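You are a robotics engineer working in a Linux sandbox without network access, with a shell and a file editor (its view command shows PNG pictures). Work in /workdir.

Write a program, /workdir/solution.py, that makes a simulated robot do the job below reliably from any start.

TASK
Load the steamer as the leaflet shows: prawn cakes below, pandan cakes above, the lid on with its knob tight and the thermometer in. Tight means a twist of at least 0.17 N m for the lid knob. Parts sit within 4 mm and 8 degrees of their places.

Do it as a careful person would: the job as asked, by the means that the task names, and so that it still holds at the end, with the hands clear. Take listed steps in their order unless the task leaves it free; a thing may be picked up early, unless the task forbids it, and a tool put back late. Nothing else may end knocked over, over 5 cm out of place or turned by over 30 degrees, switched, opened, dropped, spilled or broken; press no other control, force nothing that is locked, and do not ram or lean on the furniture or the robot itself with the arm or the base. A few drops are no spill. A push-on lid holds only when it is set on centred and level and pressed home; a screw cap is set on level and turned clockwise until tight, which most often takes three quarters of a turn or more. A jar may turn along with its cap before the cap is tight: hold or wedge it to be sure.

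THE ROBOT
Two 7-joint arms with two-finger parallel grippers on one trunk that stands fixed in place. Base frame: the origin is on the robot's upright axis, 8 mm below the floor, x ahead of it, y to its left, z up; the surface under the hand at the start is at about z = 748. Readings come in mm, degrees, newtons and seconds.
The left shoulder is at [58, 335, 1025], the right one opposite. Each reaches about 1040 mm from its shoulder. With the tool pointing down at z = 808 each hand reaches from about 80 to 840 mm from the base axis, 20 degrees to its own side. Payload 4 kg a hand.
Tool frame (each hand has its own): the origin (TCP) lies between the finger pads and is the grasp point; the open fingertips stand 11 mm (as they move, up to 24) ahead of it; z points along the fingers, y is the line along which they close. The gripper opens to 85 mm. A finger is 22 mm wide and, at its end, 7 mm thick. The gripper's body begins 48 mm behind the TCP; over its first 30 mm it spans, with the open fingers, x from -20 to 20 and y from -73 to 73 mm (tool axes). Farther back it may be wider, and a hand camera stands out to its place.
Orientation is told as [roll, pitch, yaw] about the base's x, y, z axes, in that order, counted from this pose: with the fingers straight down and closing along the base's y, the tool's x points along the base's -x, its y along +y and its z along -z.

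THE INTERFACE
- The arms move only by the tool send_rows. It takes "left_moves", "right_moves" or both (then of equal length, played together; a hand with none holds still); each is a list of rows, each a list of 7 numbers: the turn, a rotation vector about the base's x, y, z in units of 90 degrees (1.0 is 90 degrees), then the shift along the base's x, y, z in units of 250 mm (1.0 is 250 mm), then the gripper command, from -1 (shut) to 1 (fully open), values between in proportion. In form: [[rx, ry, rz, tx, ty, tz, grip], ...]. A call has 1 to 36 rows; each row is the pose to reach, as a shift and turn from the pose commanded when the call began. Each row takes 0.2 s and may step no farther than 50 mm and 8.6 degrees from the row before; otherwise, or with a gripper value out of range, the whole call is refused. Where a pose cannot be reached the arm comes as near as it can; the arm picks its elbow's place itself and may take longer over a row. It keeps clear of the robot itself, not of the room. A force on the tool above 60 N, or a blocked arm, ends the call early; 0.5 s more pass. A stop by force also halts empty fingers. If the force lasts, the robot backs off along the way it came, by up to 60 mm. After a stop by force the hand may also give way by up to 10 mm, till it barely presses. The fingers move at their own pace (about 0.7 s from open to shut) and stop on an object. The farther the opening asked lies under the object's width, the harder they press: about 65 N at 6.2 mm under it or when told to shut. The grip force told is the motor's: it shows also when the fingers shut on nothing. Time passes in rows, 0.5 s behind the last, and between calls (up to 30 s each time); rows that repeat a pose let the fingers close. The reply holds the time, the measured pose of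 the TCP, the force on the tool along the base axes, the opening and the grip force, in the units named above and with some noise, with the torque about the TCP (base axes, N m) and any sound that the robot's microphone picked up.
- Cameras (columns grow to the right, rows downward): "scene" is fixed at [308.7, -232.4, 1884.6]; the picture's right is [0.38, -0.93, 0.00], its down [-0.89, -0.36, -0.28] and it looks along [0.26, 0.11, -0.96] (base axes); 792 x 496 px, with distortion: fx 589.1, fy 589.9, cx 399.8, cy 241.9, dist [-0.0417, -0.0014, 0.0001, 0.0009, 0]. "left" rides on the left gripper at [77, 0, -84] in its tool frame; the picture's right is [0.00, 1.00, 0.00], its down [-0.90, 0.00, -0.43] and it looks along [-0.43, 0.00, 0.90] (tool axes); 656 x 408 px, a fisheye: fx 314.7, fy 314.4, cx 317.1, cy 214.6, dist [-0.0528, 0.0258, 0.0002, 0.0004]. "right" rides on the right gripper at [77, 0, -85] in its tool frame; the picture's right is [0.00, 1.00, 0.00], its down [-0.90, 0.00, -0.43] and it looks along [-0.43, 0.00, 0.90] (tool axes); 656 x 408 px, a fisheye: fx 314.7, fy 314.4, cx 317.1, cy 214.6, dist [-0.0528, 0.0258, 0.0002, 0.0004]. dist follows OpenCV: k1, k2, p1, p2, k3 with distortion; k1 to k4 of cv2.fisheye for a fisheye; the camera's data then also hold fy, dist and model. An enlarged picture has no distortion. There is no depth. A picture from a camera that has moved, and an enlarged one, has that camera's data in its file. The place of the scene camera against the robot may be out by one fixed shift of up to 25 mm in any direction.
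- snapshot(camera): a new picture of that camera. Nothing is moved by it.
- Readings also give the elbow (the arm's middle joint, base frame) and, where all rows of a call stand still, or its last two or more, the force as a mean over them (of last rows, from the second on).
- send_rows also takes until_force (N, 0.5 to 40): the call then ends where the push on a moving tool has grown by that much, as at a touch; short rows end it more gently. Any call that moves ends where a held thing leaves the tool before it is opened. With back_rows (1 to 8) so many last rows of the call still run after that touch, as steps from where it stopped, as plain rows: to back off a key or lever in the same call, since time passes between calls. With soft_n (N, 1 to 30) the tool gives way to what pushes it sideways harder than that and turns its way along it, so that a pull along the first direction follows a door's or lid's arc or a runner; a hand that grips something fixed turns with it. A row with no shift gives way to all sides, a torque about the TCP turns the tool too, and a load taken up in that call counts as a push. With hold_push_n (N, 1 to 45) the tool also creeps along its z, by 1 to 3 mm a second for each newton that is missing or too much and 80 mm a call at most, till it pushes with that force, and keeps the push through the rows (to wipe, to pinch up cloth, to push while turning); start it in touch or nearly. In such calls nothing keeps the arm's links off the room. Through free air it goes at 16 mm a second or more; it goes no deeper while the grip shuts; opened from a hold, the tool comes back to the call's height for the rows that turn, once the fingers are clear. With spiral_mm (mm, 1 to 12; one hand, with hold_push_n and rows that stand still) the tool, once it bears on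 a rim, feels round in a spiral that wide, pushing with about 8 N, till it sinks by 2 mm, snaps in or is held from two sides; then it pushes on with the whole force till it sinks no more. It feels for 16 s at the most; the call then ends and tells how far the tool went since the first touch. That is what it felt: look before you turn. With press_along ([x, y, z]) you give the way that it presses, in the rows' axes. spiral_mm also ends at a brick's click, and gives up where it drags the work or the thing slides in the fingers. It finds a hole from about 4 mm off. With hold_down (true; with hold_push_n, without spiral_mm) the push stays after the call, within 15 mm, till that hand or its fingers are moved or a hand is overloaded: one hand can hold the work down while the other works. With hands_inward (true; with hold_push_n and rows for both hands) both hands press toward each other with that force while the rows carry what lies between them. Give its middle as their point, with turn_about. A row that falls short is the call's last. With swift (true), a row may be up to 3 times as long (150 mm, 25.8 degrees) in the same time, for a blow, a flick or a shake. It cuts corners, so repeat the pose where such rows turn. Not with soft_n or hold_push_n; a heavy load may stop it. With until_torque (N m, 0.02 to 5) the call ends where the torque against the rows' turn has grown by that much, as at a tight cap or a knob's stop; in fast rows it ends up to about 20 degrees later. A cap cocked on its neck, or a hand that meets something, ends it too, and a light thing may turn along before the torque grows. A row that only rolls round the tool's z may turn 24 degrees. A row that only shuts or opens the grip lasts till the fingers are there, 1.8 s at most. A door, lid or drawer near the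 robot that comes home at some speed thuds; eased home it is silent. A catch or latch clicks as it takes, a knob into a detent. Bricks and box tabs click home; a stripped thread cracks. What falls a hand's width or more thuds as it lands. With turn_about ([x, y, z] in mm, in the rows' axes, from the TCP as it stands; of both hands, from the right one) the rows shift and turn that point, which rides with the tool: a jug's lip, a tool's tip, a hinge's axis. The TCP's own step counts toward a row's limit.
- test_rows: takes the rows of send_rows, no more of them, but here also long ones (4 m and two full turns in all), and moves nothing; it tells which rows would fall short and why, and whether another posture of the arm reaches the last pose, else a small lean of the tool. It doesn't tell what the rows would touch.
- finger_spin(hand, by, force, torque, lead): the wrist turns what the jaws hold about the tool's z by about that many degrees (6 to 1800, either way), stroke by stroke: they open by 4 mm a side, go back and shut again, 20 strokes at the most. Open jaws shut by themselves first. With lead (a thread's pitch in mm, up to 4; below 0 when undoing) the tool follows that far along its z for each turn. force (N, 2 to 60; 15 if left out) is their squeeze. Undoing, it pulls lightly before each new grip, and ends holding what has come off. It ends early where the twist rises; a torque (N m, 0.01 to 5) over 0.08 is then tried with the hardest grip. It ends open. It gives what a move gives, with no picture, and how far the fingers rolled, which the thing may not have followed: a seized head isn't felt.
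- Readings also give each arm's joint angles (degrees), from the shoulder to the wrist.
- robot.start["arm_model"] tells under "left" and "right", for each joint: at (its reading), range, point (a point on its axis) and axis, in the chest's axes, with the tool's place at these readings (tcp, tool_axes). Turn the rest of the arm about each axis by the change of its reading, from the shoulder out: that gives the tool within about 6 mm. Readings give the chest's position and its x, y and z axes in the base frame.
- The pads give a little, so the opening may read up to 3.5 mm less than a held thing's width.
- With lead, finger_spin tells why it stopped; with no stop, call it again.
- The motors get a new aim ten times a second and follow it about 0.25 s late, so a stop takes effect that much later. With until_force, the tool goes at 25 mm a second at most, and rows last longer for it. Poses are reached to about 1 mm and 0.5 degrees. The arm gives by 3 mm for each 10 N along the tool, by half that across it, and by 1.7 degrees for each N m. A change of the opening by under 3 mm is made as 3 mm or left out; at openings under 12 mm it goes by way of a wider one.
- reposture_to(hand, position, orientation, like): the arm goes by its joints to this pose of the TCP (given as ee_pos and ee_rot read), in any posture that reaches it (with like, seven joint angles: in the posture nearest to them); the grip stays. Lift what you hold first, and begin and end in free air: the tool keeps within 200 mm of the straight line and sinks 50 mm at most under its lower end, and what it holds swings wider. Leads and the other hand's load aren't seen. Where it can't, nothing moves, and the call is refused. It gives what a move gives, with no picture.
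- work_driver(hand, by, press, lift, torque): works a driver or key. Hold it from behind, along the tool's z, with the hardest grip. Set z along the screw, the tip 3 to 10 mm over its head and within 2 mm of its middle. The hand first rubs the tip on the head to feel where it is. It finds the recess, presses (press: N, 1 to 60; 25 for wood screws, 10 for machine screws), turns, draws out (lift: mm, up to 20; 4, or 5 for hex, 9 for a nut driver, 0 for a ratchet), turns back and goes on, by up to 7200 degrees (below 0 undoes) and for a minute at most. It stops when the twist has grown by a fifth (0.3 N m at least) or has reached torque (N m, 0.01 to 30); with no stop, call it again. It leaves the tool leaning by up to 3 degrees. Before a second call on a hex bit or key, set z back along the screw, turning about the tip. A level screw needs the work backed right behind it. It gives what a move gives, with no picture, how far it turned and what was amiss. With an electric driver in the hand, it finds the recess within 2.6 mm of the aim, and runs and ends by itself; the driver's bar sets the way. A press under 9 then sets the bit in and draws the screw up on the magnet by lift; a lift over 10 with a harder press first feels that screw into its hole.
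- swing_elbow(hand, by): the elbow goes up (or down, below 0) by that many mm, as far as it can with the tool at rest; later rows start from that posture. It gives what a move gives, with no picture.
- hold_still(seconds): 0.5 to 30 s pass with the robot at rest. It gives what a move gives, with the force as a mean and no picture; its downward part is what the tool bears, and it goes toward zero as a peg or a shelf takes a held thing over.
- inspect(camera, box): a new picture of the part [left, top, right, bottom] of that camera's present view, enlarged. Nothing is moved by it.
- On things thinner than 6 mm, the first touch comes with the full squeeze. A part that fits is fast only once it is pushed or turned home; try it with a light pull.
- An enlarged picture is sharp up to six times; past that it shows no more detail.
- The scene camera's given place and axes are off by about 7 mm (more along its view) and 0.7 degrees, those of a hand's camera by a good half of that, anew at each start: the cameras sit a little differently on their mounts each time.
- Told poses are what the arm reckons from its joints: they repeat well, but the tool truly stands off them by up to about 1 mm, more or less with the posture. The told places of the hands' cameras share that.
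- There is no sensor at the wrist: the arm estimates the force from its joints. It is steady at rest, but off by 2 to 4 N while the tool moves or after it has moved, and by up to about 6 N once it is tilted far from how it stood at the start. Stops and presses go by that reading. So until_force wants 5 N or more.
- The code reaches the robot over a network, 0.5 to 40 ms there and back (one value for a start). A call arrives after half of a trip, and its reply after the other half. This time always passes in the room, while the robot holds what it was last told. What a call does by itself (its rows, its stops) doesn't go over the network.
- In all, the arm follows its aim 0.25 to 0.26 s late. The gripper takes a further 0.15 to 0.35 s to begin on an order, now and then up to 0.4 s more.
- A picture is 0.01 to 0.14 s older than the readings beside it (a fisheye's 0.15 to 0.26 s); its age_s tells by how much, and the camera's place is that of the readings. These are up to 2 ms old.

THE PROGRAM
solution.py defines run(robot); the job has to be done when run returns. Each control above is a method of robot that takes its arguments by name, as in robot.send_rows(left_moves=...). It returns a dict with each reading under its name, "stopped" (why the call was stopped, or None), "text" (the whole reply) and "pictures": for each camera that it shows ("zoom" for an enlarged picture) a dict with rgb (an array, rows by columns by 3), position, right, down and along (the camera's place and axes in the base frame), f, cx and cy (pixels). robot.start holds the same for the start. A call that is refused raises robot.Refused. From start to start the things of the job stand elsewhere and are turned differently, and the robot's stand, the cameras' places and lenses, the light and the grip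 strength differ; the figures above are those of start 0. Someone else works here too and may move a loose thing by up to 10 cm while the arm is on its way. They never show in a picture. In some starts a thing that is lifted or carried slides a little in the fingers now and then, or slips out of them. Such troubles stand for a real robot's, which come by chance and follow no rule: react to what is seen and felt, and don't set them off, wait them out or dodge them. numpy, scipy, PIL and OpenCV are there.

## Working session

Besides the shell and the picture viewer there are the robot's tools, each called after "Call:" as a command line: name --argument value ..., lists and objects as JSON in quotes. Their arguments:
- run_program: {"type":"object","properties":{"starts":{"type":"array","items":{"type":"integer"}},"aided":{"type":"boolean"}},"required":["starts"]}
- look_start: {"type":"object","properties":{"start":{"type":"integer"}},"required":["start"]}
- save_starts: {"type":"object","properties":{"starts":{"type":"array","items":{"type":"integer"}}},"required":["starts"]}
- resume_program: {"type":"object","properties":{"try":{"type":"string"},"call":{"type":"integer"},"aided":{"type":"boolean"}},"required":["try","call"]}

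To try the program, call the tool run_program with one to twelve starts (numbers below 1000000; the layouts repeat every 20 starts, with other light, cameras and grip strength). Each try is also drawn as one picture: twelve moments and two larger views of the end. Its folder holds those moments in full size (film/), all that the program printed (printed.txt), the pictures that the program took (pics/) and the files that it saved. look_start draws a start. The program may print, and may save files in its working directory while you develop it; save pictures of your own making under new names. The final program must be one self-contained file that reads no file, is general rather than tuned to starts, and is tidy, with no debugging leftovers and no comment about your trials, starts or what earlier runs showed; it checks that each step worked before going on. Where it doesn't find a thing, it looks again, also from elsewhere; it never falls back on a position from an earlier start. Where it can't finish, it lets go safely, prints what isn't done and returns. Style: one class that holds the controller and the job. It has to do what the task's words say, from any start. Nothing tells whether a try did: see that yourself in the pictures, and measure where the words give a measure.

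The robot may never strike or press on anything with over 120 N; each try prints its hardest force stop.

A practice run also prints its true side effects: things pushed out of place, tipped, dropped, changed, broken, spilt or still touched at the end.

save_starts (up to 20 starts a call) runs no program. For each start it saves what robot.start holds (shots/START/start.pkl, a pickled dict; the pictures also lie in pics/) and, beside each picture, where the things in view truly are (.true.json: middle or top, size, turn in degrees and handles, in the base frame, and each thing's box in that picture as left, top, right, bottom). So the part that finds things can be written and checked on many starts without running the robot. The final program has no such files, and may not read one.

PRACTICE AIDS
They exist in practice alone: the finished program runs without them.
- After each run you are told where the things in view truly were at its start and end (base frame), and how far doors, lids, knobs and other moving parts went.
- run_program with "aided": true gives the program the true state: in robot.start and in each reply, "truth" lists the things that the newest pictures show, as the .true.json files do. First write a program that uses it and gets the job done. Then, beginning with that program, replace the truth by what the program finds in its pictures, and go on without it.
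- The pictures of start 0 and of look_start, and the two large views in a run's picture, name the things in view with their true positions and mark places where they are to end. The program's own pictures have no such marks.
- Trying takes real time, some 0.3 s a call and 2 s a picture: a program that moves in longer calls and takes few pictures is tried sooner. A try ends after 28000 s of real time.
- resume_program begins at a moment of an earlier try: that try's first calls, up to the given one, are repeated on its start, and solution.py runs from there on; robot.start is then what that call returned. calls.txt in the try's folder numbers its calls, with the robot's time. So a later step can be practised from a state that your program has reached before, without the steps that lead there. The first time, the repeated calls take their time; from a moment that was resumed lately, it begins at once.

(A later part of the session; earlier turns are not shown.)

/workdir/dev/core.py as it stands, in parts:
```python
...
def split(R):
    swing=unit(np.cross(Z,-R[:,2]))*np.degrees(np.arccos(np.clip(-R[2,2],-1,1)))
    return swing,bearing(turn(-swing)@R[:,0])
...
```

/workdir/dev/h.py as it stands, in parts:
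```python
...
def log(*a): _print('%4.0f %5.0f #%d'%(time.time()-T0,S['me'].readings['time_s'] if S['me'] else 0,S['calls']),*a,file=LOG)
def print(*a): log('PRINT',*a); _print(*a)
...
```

```bash
cd /workdir && cat > dev/tr.py <<'E'
import sys,re
for run in sys.argv[1:]:
    print('==',run); last=None; known={}; p0=None
    for l in open(f'/workdir/runs/{run}/log.txt'):
        if 'passed its limit' in l and 'PRINT' not in l and 'TRACE' not in l: print('   60N',re.sub(' +',' ',l[11:150]))
        if 'TRUTH' in l:
            a,b=l.split('TRUTH')[1].split(' S'); R=[list(map(int,x.split())) for x in a.split('|')]
            p0=p0 or R[0]
            for r in R:
                for k,z in((0,0),(1,53),(2,91),(3,132)):
                    if abs(r[2]-p0[2]-z)<9: known[k]=(r[0]-p0[0],r[1]-p0[1],r[2]-p0[2]-z,(r[3]-p0[3]+18)%36-18)
            cur=dict(known)
            if not last or any(k not in last or max(abs(u-v) for u,v in zip(cur[k],last[k]))>1 for k in cur):
                print(l.split()[2],' | '.join('%d %d %d %d°'%v for k,v in sorted(cur.items())),'S'+b.strip()); last=cur
E
python3 dev/tr.py 024_start{0,5,9,12,13,14}
```

```text
== 024_start0
#192 0 0 0 0° | 0 0 0 0° | 0 1 0 0° | 1 0 0 -1° S0 r 85 look_down
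#215 1 1 0 0° | 1 0 0 0° | 2 0 0 -1° | 0 1 0 1° S0 l 0 stroke
#231 0 1 0 0° | 0 1 0 -1° | 0 0 0 -5° | 1 1 0 1° S200 l 0 stroke
#239 0 1 0 0° | 1 3 0 0° | 3 1 0 1° | 1 2 0 -1° S300 l 0 stroke
#247 -1 1 0 0° | 0 1 0 -1° | 0 2 0 -3° | 1 1 0 0° S400 l 0 stroke
#255 0 1 0 0° | 2 0 0 -1° | 3 -1 0 -3° | 2 1 0 -2° S500 l 0 stroke
#263 2 1 0 0° | 3 0 0 -2° | 1 0 0 -3° | 1 2 0 0° S600 l 0 stroke
#271 1 1 0 0° | 2 0 0 0° | 0 -1 0 1° | 1 1 0 1° S700 l 0 stroke
#287 1 1 0 0° | 2 0 0 0° | 1 1 0 1° | 2 1 0 -3° S900 l 0 stroke
   60N #294 l play<round_knob [636.5 -15.5 970.5] h-51 l25 e [-3.1 -0.9 3.2] 33.0 F [-1.6 3.6 3.8] M-0.11 o 34.8 64.5 j [ 19 38 -13 72 -3 4
#295 1 1 0 -1° | 2 -1 0 -1° | 3 -1 0 1° | 1 2 3 4° S1000 l 0 stroke
#299 1 0 0 -1° | 2 -2 0 -1° | 4 -3 0 1° | 2 0 3 3° S1070 l 0 turn_by
#307 1 0 0 -1° | 2 -2 0 -1° | 2 -2 0 1° | 0 1 3 4° S1086 l 0 turn_by
#309 1 0 0 -1° | 2 -2 0 -1° | 2 -1 0 2° | 1 3 3 4° S1090 l 0 turn_by
#319 1 0 0 -1° | 2 -2 0 -1° | 3 -3 0 1° | 2 1 3 4° S1102 l 0 set_opening
#321 1 0 0 -1° | 2 -2 0 -1° | 1 -4 0 1° | 1 -1 3 2° S1102 l 0 stroke
#329 1 0 0 -1° | 2 -2 0 -1° | 1 -2 0 1° | 2 2 3 4° S1202 l 0 stroke
#337 1 0 0 -1° | 2 -2 0 -1° | 1 -3 0 1° | 2 -1 3 2° S1302 l 0 stroke
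#349 1 0 0 -1° | 2 -2 0 -1° | 0 -1 0 1° | 2 1 3 3° S1399 l 0 turn_by
#363 1 0 0 -1° | 2 -1 0 -1° | 1 1 0 1° | 2 2 2 1° S1427 l 0 turn_by
#365 1 0 0 -1° | 2 -1 0 -1° | 2 1 0 0° | 3 2 2 -1° S1431 l 0 turn_by
#367 1 0 0 -1° | 2 0 0 -2° | 2 2 0 -1° | 4 2 3 -4° S1435 l 0 turn_by
#371 1 0 0 -1° | 0 0 0 -2° | -2 1 0 -3° | 1 2 3 -6° S1440 r 22 set_opening
#375 1 0 0 -1° | 0 -1 0 -2° | -2 0 0 -3° | 0 0 3 -6° S1440 r 26 set_opening
#381 1 0 0 -1° | 0 -1 0 -2° | 0 1 0 -3° | 2 2 3 -6° S1440 l 0 turn_by
#406 1 0 0 -1° | 0 -1 0 -2° | 0 0 0 -3° | 1 -1 5 1° S1440 r 0 straighten_lid
#408 1 0 0 -1° | 0 -1 0 -2° | 0 0 0 -3° | 0 -2 3 1° S1440 r 0 straighten_lid
#410 1 0 0 -1° | 0 0 0 -2° | 0 0 0 -3° | 0 -1 0 1° S1440 r 48 set_opening
== 024_start5
#139 0 0 0 0° | 1 0 0 2° | 2 1 0 2° | 1 1 0 2° S0 r 85 look_down
#174 0 0 0 0° | 1 1 0 2° | 0 2 0 1° | 1 2 0 -1° S200 l 0 stroke
#184 0 0 0 0° | 1 1 0 2° | 2 1 0 -3° | 1 1 0 0° S400 l 0 stroke
#194 0 0 0 0° | 1 1 0 2° | 1 1 0 0° | 1 2 1 -1° S600 l 0 stroke
#209 0 0 0 0° | 1 1 0 1° | 1 2 0 -1° | 1 0 0 1° S1000 l 44 tighten
#214 0 0 0 0° | 1 1 0 1° | 1 2 0 -1° | 2 3 0 0° S1000 l 0 stroke
#224 0 0 0 0° | 1 1 0 1° | 0 0 0 -1° | 1 0 0 -1° S1200 l 0 stroke
#233 0 0 0 0° | 2 0 0 2° | 2 1 0 2° | 0 0 0 3° S1395 r 18 stroke
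#263 0 0 0 0° | 2 0 0 2° | 1 1 0 2° | 1 2 0 0° S1442 l 0 turn_by
#265 0 0 0 0° | 2 0 0 2° | 1 1 0 2° | -1 1 0 0° S1444 r 22 set_opening
== 024_start9
#152 0 0 0 0° | 1 -1 0 2° | -1 0 0 2° | -2 0 0 0° S0 r 85 look_down
#175 0 0 0 0° | -2 -1 0 0° | -3 -1 0 -5° | -1 -1 0 -2° S0 l 0 stroke
#191 0 0 0 0° | -2 -1 0 0° | -2 -1 0 -5° | -2 1 0 -2° S200 l 0 stroke
#199 0 0 0 0° | 0 0 0 2° | -1 -1 0 2° | -2 -1 0 -2° S300 l 0 stroke
#209 0 0 0 0° | 0 0 0 2° | 0 0 0 3° | 0 0 0 -1° S500 l 44 set_opening
#215 0 0 0 0° | 0 0 0 2° | 0 -2 0 3° | -1 -2 0 -2° S500 l 0 stroke
#221 0 0 0 0° | 0 0 0 2° | -1 -1 0 3° | -2 0 0 -2° S600 l 0 set_opening
   60N #222 l play<round_knob [599. -66.4 960.9] h-3 l25 e [-4.7 -5.5 2.2] 90.2 F [ 0.2 1. -1.3] M-0.16 o 34.6 64.9 j [ 53 40 18 71 5 50
#223 0 0 0 0° | 0 -1 0 2° | 0 -1 0 0° | 0 0 1 -1° S600 l 0 stroke
#225 0 0 0 0° | 0 -1 0 2° | 0 -1 0 0° | 0 0 2 2° S616 r 18 stroke
#227 0 0 0 0° | 0 -1 0 2° | -1 -1 0 1° | -1 0 0 3° S616 l 0 turn_by
#281 -1 0 0 0° | 0 0 0 4° | -1 0 0 11° | -1 0 0 3° S701 l 0 stroke
#297 -1 0 0 0° | 0 -1 0 3° | 0 -2 0 11° | -1 -1 0 3° S901 l 0 stroke
#305 -1 0 0 0° | 0 -1 0 3° | -1 0 0 11° | -1 1 0 2° S1001 l 0 stroke
#311 -1 0 0 0° | 0 -1 0 3° | 0 -1 0 11° | 0 -1 0 3° S1101 l 0 set_opening
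#343 -1 0 0 0° | -1 -1 0 4° | -1 -1 0 12° | -2 0 0 3° S1402 l 0 turn_by
#359 -1 0 0 0° | -1 -1 0 4° | -1 -1 0 10° | -1 0 0 2° S1429 l 0 turn_by
#367 -1 0 0 0° | -1 -1 0 4° | -1 0 0 9° | 1 0 0 -2° S1440 l 0 turn_by
#371 -1 0 0 0° | -1 -1 0 4° | -2 0 0 8° | -3 -1 0 -3° S1444 r 22 set_opening
#377 -1 0 0 0° | -1 -1 0 4° | -1 0 0 7° | -1 0 0 -4° S1444 l 0 turn_by
#402 -1 0 0 0° | -1 -1 0 4° | -1 0 0 7° | -2 0 2 -4° S1444 r 0 straighten_lid
#404 -1 0 0 0° | -1 -1 0 4° | -1 0 0 7° | -2 1 3 1° S1444 r 0 straighten_lid
#406 -1 0 0 0° | -1 -1 0 4° | -1 0 0 7° | -2 1 0 1° S1444 r 0 straighten_lid
== 024_start12
#133 0 0 0 0° | 1 -1 0 0° | 1 0 0 1° | 1 0 0 -1° S0 r 85 look_down
#168 0 0 0 0° | 1 -1 0 0° | 1 0 0 1° | 2 0 0 -3° S200 l 0 stroke
#227 0 0 0 0° | 1 -1 0 0° | 1 -1 0 1° | 1 -1 0 2° S1395 r 18 stroke
#231 0 0 0 0° | 1 -1 0 0° | 3 -1 0 2° | 1 0 0 4° S1398 l 0 turn_by
#237 0 0 0 0° | 1 0 0 1° | 2 -1 0 3° | 1 -1 0 2° S1410 l 0 turn_by
#247 0 0 0 0° | 1 0 0 1° | 2 -1 0 3° | 1 0 0 0° S1427 l 0 turn_by
#261 0 0 0 0° | 1 0 0 1° | 2 -1 0 3° | 1 0 1 -2° S1440 l 0 turn_by
#263 0 0 0 0° | 1 0 0 1° | 0 -1 0 3° | -2 -1 0 -3° S1442 r 22 set_opening
#267 0 0 0 0° | 1 0 0 1° | 0 -1 0 3° | 0 -2 0 -3° S1442 r 26 set_opening
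#273 0 0 0 0° | 1 0 0 1° | 0 -1 0 3° | 1 0 0 -3° S1442 l 0 turn_by
== 024_start13
#136 0 0 0 0° | -1 -1 0 0° | 0 -2 0 0° | 0 0 0 -1° S0 r 85 look_down
#161 0 0 0 0° | -1 -1 0 0° | 0 -1 0 0° | 0 -1 0 1° S0 l 0 stroke
#171 0 0 0 0° | -1 -1 0 0° | 1 -1 0 0° | 1 1 0 -2° S200 l 0 stroke
#181 0 0 0 0° | -1 -1 0 0° | 0 -1 0 0° | -1 0 0 0° S400 l 0 stroke
#230 0 0 0 0° | -1 -1 0 0° | 0 0 0 0° | 0 0 0 3° S1395 r 18 stroke
#236 0 0 0 0° | -1 -1 0 0° | 1 0 0 0° | 1 1 2 3° S1402 l 0 turn_by
#248 0 0 0 0° | -1 -1 0 0° | 1 0 0 0° | 1 1 1 1° S1424 l 0 turn_by
#262 0 0 0 0° | -1 -1 0 0° | 1 0 0 0° | 2 1 2 -2° S1442 l 0 turn_by
#266 0 0 0 0° | -1 -1 0 0° | 1 0 0 0° | -1 -1 2 -3° S1445 r 22 set_opening
#272 0 0 0 0° | -1 -1 0 0° | 1 0 0 0° | 1 0 1 -3° S1445 l 0 turn_by
#304 0 0 0 0° | -1 -1 0 0° | 1 0 0 0° | 1 -1 2 0° S1445 r 0 straighten_lid
#306 0 0 0 0° | -1 -1 0 0° | 1 0 0 0° | 1 -1 0 0° S1445 r 0 straighten_lid
== 024_start14
#148 0 0 0 0° | 1 0 0 1° | -1 -1 0 1° | -2 0 0 1° S0 r 85 look_down
#173 0 0 0 0° | 1 -1 0 1° | -1 -1 0 -1° | -3 -1 0 0° S0 l 0 stroke
#210 0 0 0 0° | 0 -1 0 1° | -2 0 0 -1° | -2 1 0 0° S800 l 0 set_opening
#213 0 0 0 0° | 0 -1 0 1° | -2 -1 0 -1° | -3 -1 0 0° S800 l 0 stroke
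#223 0 0 0 0° | -1 -1 0 1° | -2 0 0 1° | -2 0 0 0° S1000 l 0 stroke
#242 0 0 0 0° | -1 -1 0 1° | -2 0 0 1° | -3 -1 0 4° S1395 r 18 stroke
#256 0 0 0 0° | -2 0 0 1° | -1 0 0 4° | -2 -1 0 3° S1419 l 0 turn_by
#266 0 0 0 0° | -2 0 0 1° | -1 0 0 4° | -2 0 0 1° S1437 l 0 turn_by
#268 0 0 0 0° | -2 0 0 1° | -1 0 0 4° | -1 0 0 -2° S1440 l 0 turn_by
#272 0 0 0 0° | -2 0 0 1° | -3 -1 0 4° | -4 -2 0 -4° S1445 r 22 set_opening
#282 0 0 0 0° | -2 0 0 1° | -3 -1 0 4° | -2 0 0 -4° S1445 l 0 turn_by
#308 0 0 0 0° | -2 0 0 1° | -3 -1 0 4° | -2 -1 3 -4° S1445 r 0 straighten_lid
#310 0 0 0 0° | -2 0 0 1° | -1 -1 0 4° | -1 -1 3 0° S1445 r 0 straighten_lid
#312 0 0 0 0° | -2 0 0 1° | -1 -1 0 4° | -1 -1 0 0° S1445 r 0 straighten_lid
   60N #339 r play<travel [ 616.3 -1048.1 912.9] h-52 l46 e [16.4 28.4 61.3] 4.5 F [-2.4 2.2 2.8] M0.13 o 85.8 0.6 j [-41 68 45 39 -63 41
```

```bash
cd /workdir; ls; ls dev; ls runs | tail -20; wc -l dev/p*.py; cat dev/mk.sh; cat dev/h.py; cat dev/x2.py
```

```text
__pycache__
dev
pics
runs
shots
solution.py
start0
a.py
base.py
cal0.py
cal0_left.npy
cal0_right.npy
cal1.py
core.py
e1.py
e2.py
e3.py
e4.py
e5.py
e6.py
e7.py
e8.py
e9.py
ed.py
g1.py
h.py
lg.sh
mk.sh
mont.py
ov.py
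p1.py
p2.py
p3.py
p3_old.py
prof.py
sol.py
st.sh
sub.py
t1.py
t2.py
t3.py
t4.py
t5.py
t6.py
t7.py
t8.py
tr.py
ts.py
u1.py
u2.py
u3.py
u4.py
u5.py
util.py
vt.py
x1.py
x2.py
021_start4
022_start0
022_start14
022_start3
022_start4
023_start0
023_start1
023_start13
023_start14
023_start17
023_start18
023_start5
023_start9
024_start0
024_start12
024_start13
024_start14
024_start5
024_start9
tmp
   321 dev/p1.py
   203 dev/p2.py
   686 dev/p3.py
   654 dev/p3_old.py
    28 dev/prof.py
  1892 total
#!/bin/bash
# usage: mk.sh [LAST] [statefile]   or   mk.sh final
cd /workdir
cat dev/p1.py dev/p2.py dev/p3.py > dev/sol.py
if [ "$1" = final ]; then cp dev/sol.py solution.py; else
cat dev/sol.py dev/h.py > solution.py
echo "LAST=${1:-99}" >> solution.py
if [ -n "$2" ]; then echo "RESUME='$(base64 -w0 $2)'" >> solution.py; python3 -c "import pickle;print('call',pickle.load(open('$2','rb'))[0])"; fi
fi
python3 -m py_compile solution.py && wc -l dev/sol.py


# ======== development harness
import sys, time, pickle, traceback
np.set_printoptions(precision=1,suppress=True,linewidth=220)
T0=time.time(); LOG=open('log.txt','w',1); _print=print; S={'n':0,'truth':None,'me':None,'calls':0}
def log(*a): _print('%4.0f %5.0f #%d'%(time.time()-T0,S['me'].readings['time_s'] if S['me'] else 0,S['calls']),*a,file=LOG)
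def print(*a): log('PRINT',*a); _print(*a)
NAMES={id(POT):'steamer pot',id(TIER):'steamer tier',id(CUP):'cake',id(LID):'steamer lid',id(KNOBBED_LID):'steamer lid',id(KNOB):'lid knob',id(GAUGE):'thermometer',id(LEAFLET):'leaflet'}
def versus(f):
    n=NAMES.get(id(f.shape),'?'); c=f.at+f.axes[:,2]*(15 if f.shape is GAUGE else f.shape.height/2)
    L=[t for t in S['truth'] or [] if t['name'].endswith(n)]
    s='%s %s yaw %.1f tilt %.1f score %.2f'%(n,f.at,bearing(f.axes[:,0]),angle(f.axes[:,2],-Z if f.shape is GAUGE else Z),f.score)
    if L:
        t=min(L,key=lambda t:norm(c-t['centre'])); s+=' ERR %s yaw %.1f ttilt %d'%(c-t['centre'],wrap(bearing(f.axes[:,0])-t['yaw'],f.shape.period) if f.shape.period>12 else 0,t['tilt'])
    return s
def wrapf(name):
    g=globals()[name]
    def w(*a,**k):
        r=g(*a,**k); c=sys._getframe(1).f_code.co_name
        if c not in('locate','<listcomp>'): log('   ',name,c,versus(r))
        return r
    globals()[name]=w
wrapf('fit'); wrapf('locate')
class Counted:
    def __init__(s,r): s.r=r; s.start=r.start; s.Refused=r.Refused
    def __getattr__(s,k):
        def f(**kw): S['calls']+=1; return getattr(s.r,k)(**kw)
        return f
class Dev(SteamerLoader):
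    def play(s,h,stops,*a,**k):
        f=sys._getframe(1); c=f.f_code.co_name+'<'+f.f_back.f_code.co_name
        try: return super().play(h,stops,*a,**k)
        finally:
            r=s.readings; ex=[l[:160] for l in r['text'].split('\n') if not l.startswith(('stops so','left_','right_','chest','time_s','left joints','right joints','stopped'))]
            e=coordinates(*s.pose(h),stops[-1][6])-stops[-1]
            log(h[0],c,s.pose(h)[0],'h%.0f l%.0f'%(s.aim[h][6],norm(s.aim[h][3:6])),'e',e[:3],'%.1f'%norm(e[3:]),'F',s.read(h,'contact_force'),'M%.2f'%s.read(h,'moment')[2],'o',r[h+'_opening'],r[h+'_gripper_force'],'j',np.round(r[h+'_joint angles']).astype(int),(r['stopped'] or '')[:110],ex or '',*(['GIVE',(s.pose('right')[0]-s.aim['right'][:3])[:2],s.read('right','contact_force')[0],'S%.0f'%s.screwed] if 'round_knob' in c else []))
    def picture(s,h,*a):
        p=super().picture(h,*a); S['n']+=1; c=sys._getframe(1).f_code.co_name
        q={k:v for k,v in p.items() if k!='rgb'}; q['png']=cv2.imencode('.png',p['rgb'])[1]; q['truth']=S['truth']; q['table']=s.table; q['held']=s.in_hand(h)[1:3] if h in s.held else None; q['top']=s.parts[s.top][1:3] if s.top in s.parts else None
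        pickle.dump(q,open('p%03d.pkl'%S['n'],'wb')); log('PIC',S['n'],h,c); return p
    def state(s):
        d={k:v for k,v in s.__dict__.items() if k not in('robot','readings','tier_views')}
        d['parts']={n:(NAMES[id(p.shape)],*p[1:]) for n,p in s.parts.items()}; d['lens']={h:{k:v for k,v in s.robot.start['pictures'][h].items() if k!='rgb'} for h in SIDE}; return d
    def persist(s,step,tries):
        S['step']=S.get('step',-1)+1; pickle.dump((S['calls'],S['step'],s.state()),open('state%d.pkl'%S['step'],'wb'))
        log('STEP',S['step'],getattr(step,'func',step).__name__); r=super().persist(step,tries)
        if S['step']==2:
            log('table',s.table,s.mount,'clutter',len(s.clutter))
            for n,p in s.parts.items(): log('   ',n,p.at,'%.2f'%p.score)
        return r
    def job(s): return super().job()[S.get('step',-1)+1:LAST]
    def let_go(s,h):
        if sys.exc_info()[1]: log('TRACE',[f.name for f in traceback.extract_tb(sys.exc_info()[2])],sys.exc_info()[1])
        return super().let_go(h)
LAST=99; RESUME=None
def run(robot):
    r=Counted(robot)
    for k in('snapshot','inspect'):
        def f(k=k,**kw):
            S['calls']+=1; x=getattr(robot,k)(**kw); S['truth']=x.get('truth'); return x
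        setattr(r,k,f)
    me=S['me']=Dev(r)
    if RESUME:
        import base64; S['calls'],step,d=pickle.loads(base64.b64decode(RESUME)); S['step']=step-1; sh={NAMES[id(x)]:x for x in(POT,TIER,CUP,KNOBBED_LID,LID,KNOB,GAUGE,LEAFLET)}
        r.start=dict(r.start,pictures={h:dict(v,rgb=np.zeros((408,656,3),np.uint8)) for h,v in d.pop('lens').items()})
        d['parts']={n:Found(sh[p[0]],*p[1:]) for n,p in d['parts'].items()}; me.__dict__.update(d)
    try: me.run()
    except Exception: log(traceback.format_exc()); raise
    log('END cpu',time.process_time())

Dev.fill=lambda s,f: True
_play=Dev.play; LASTT={}
def play(s,h,stops,*a,**k):
    try: return _play(s,h,stops,*a,**k)
    finally:
        if S.get('step') in (9,10):
            s.robot.snapshot(camera='scene'); T=S['truth']
            if sum(t['name']=='steamer tier' for t in T)<2: s.robot.snapshot(camera='right'); T=T+S['truth']
            T={(t['name'],round(t['centre'][2]/9)):t for t in T}.values()
            log('TRUTH',' | '.join('%d %d %d %d'%(*t['centre'],t['yaw']) for t in sorted(T,key=lambda t:t['centre'][2]) if t['name'] in('steamer pot','steamer tier','steamer lid','lid knob')),'S%.0f'%s.screwed,h[0],s.opening[h],sys._getframe(2).f_code.co_name)
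Dev.play=play
```

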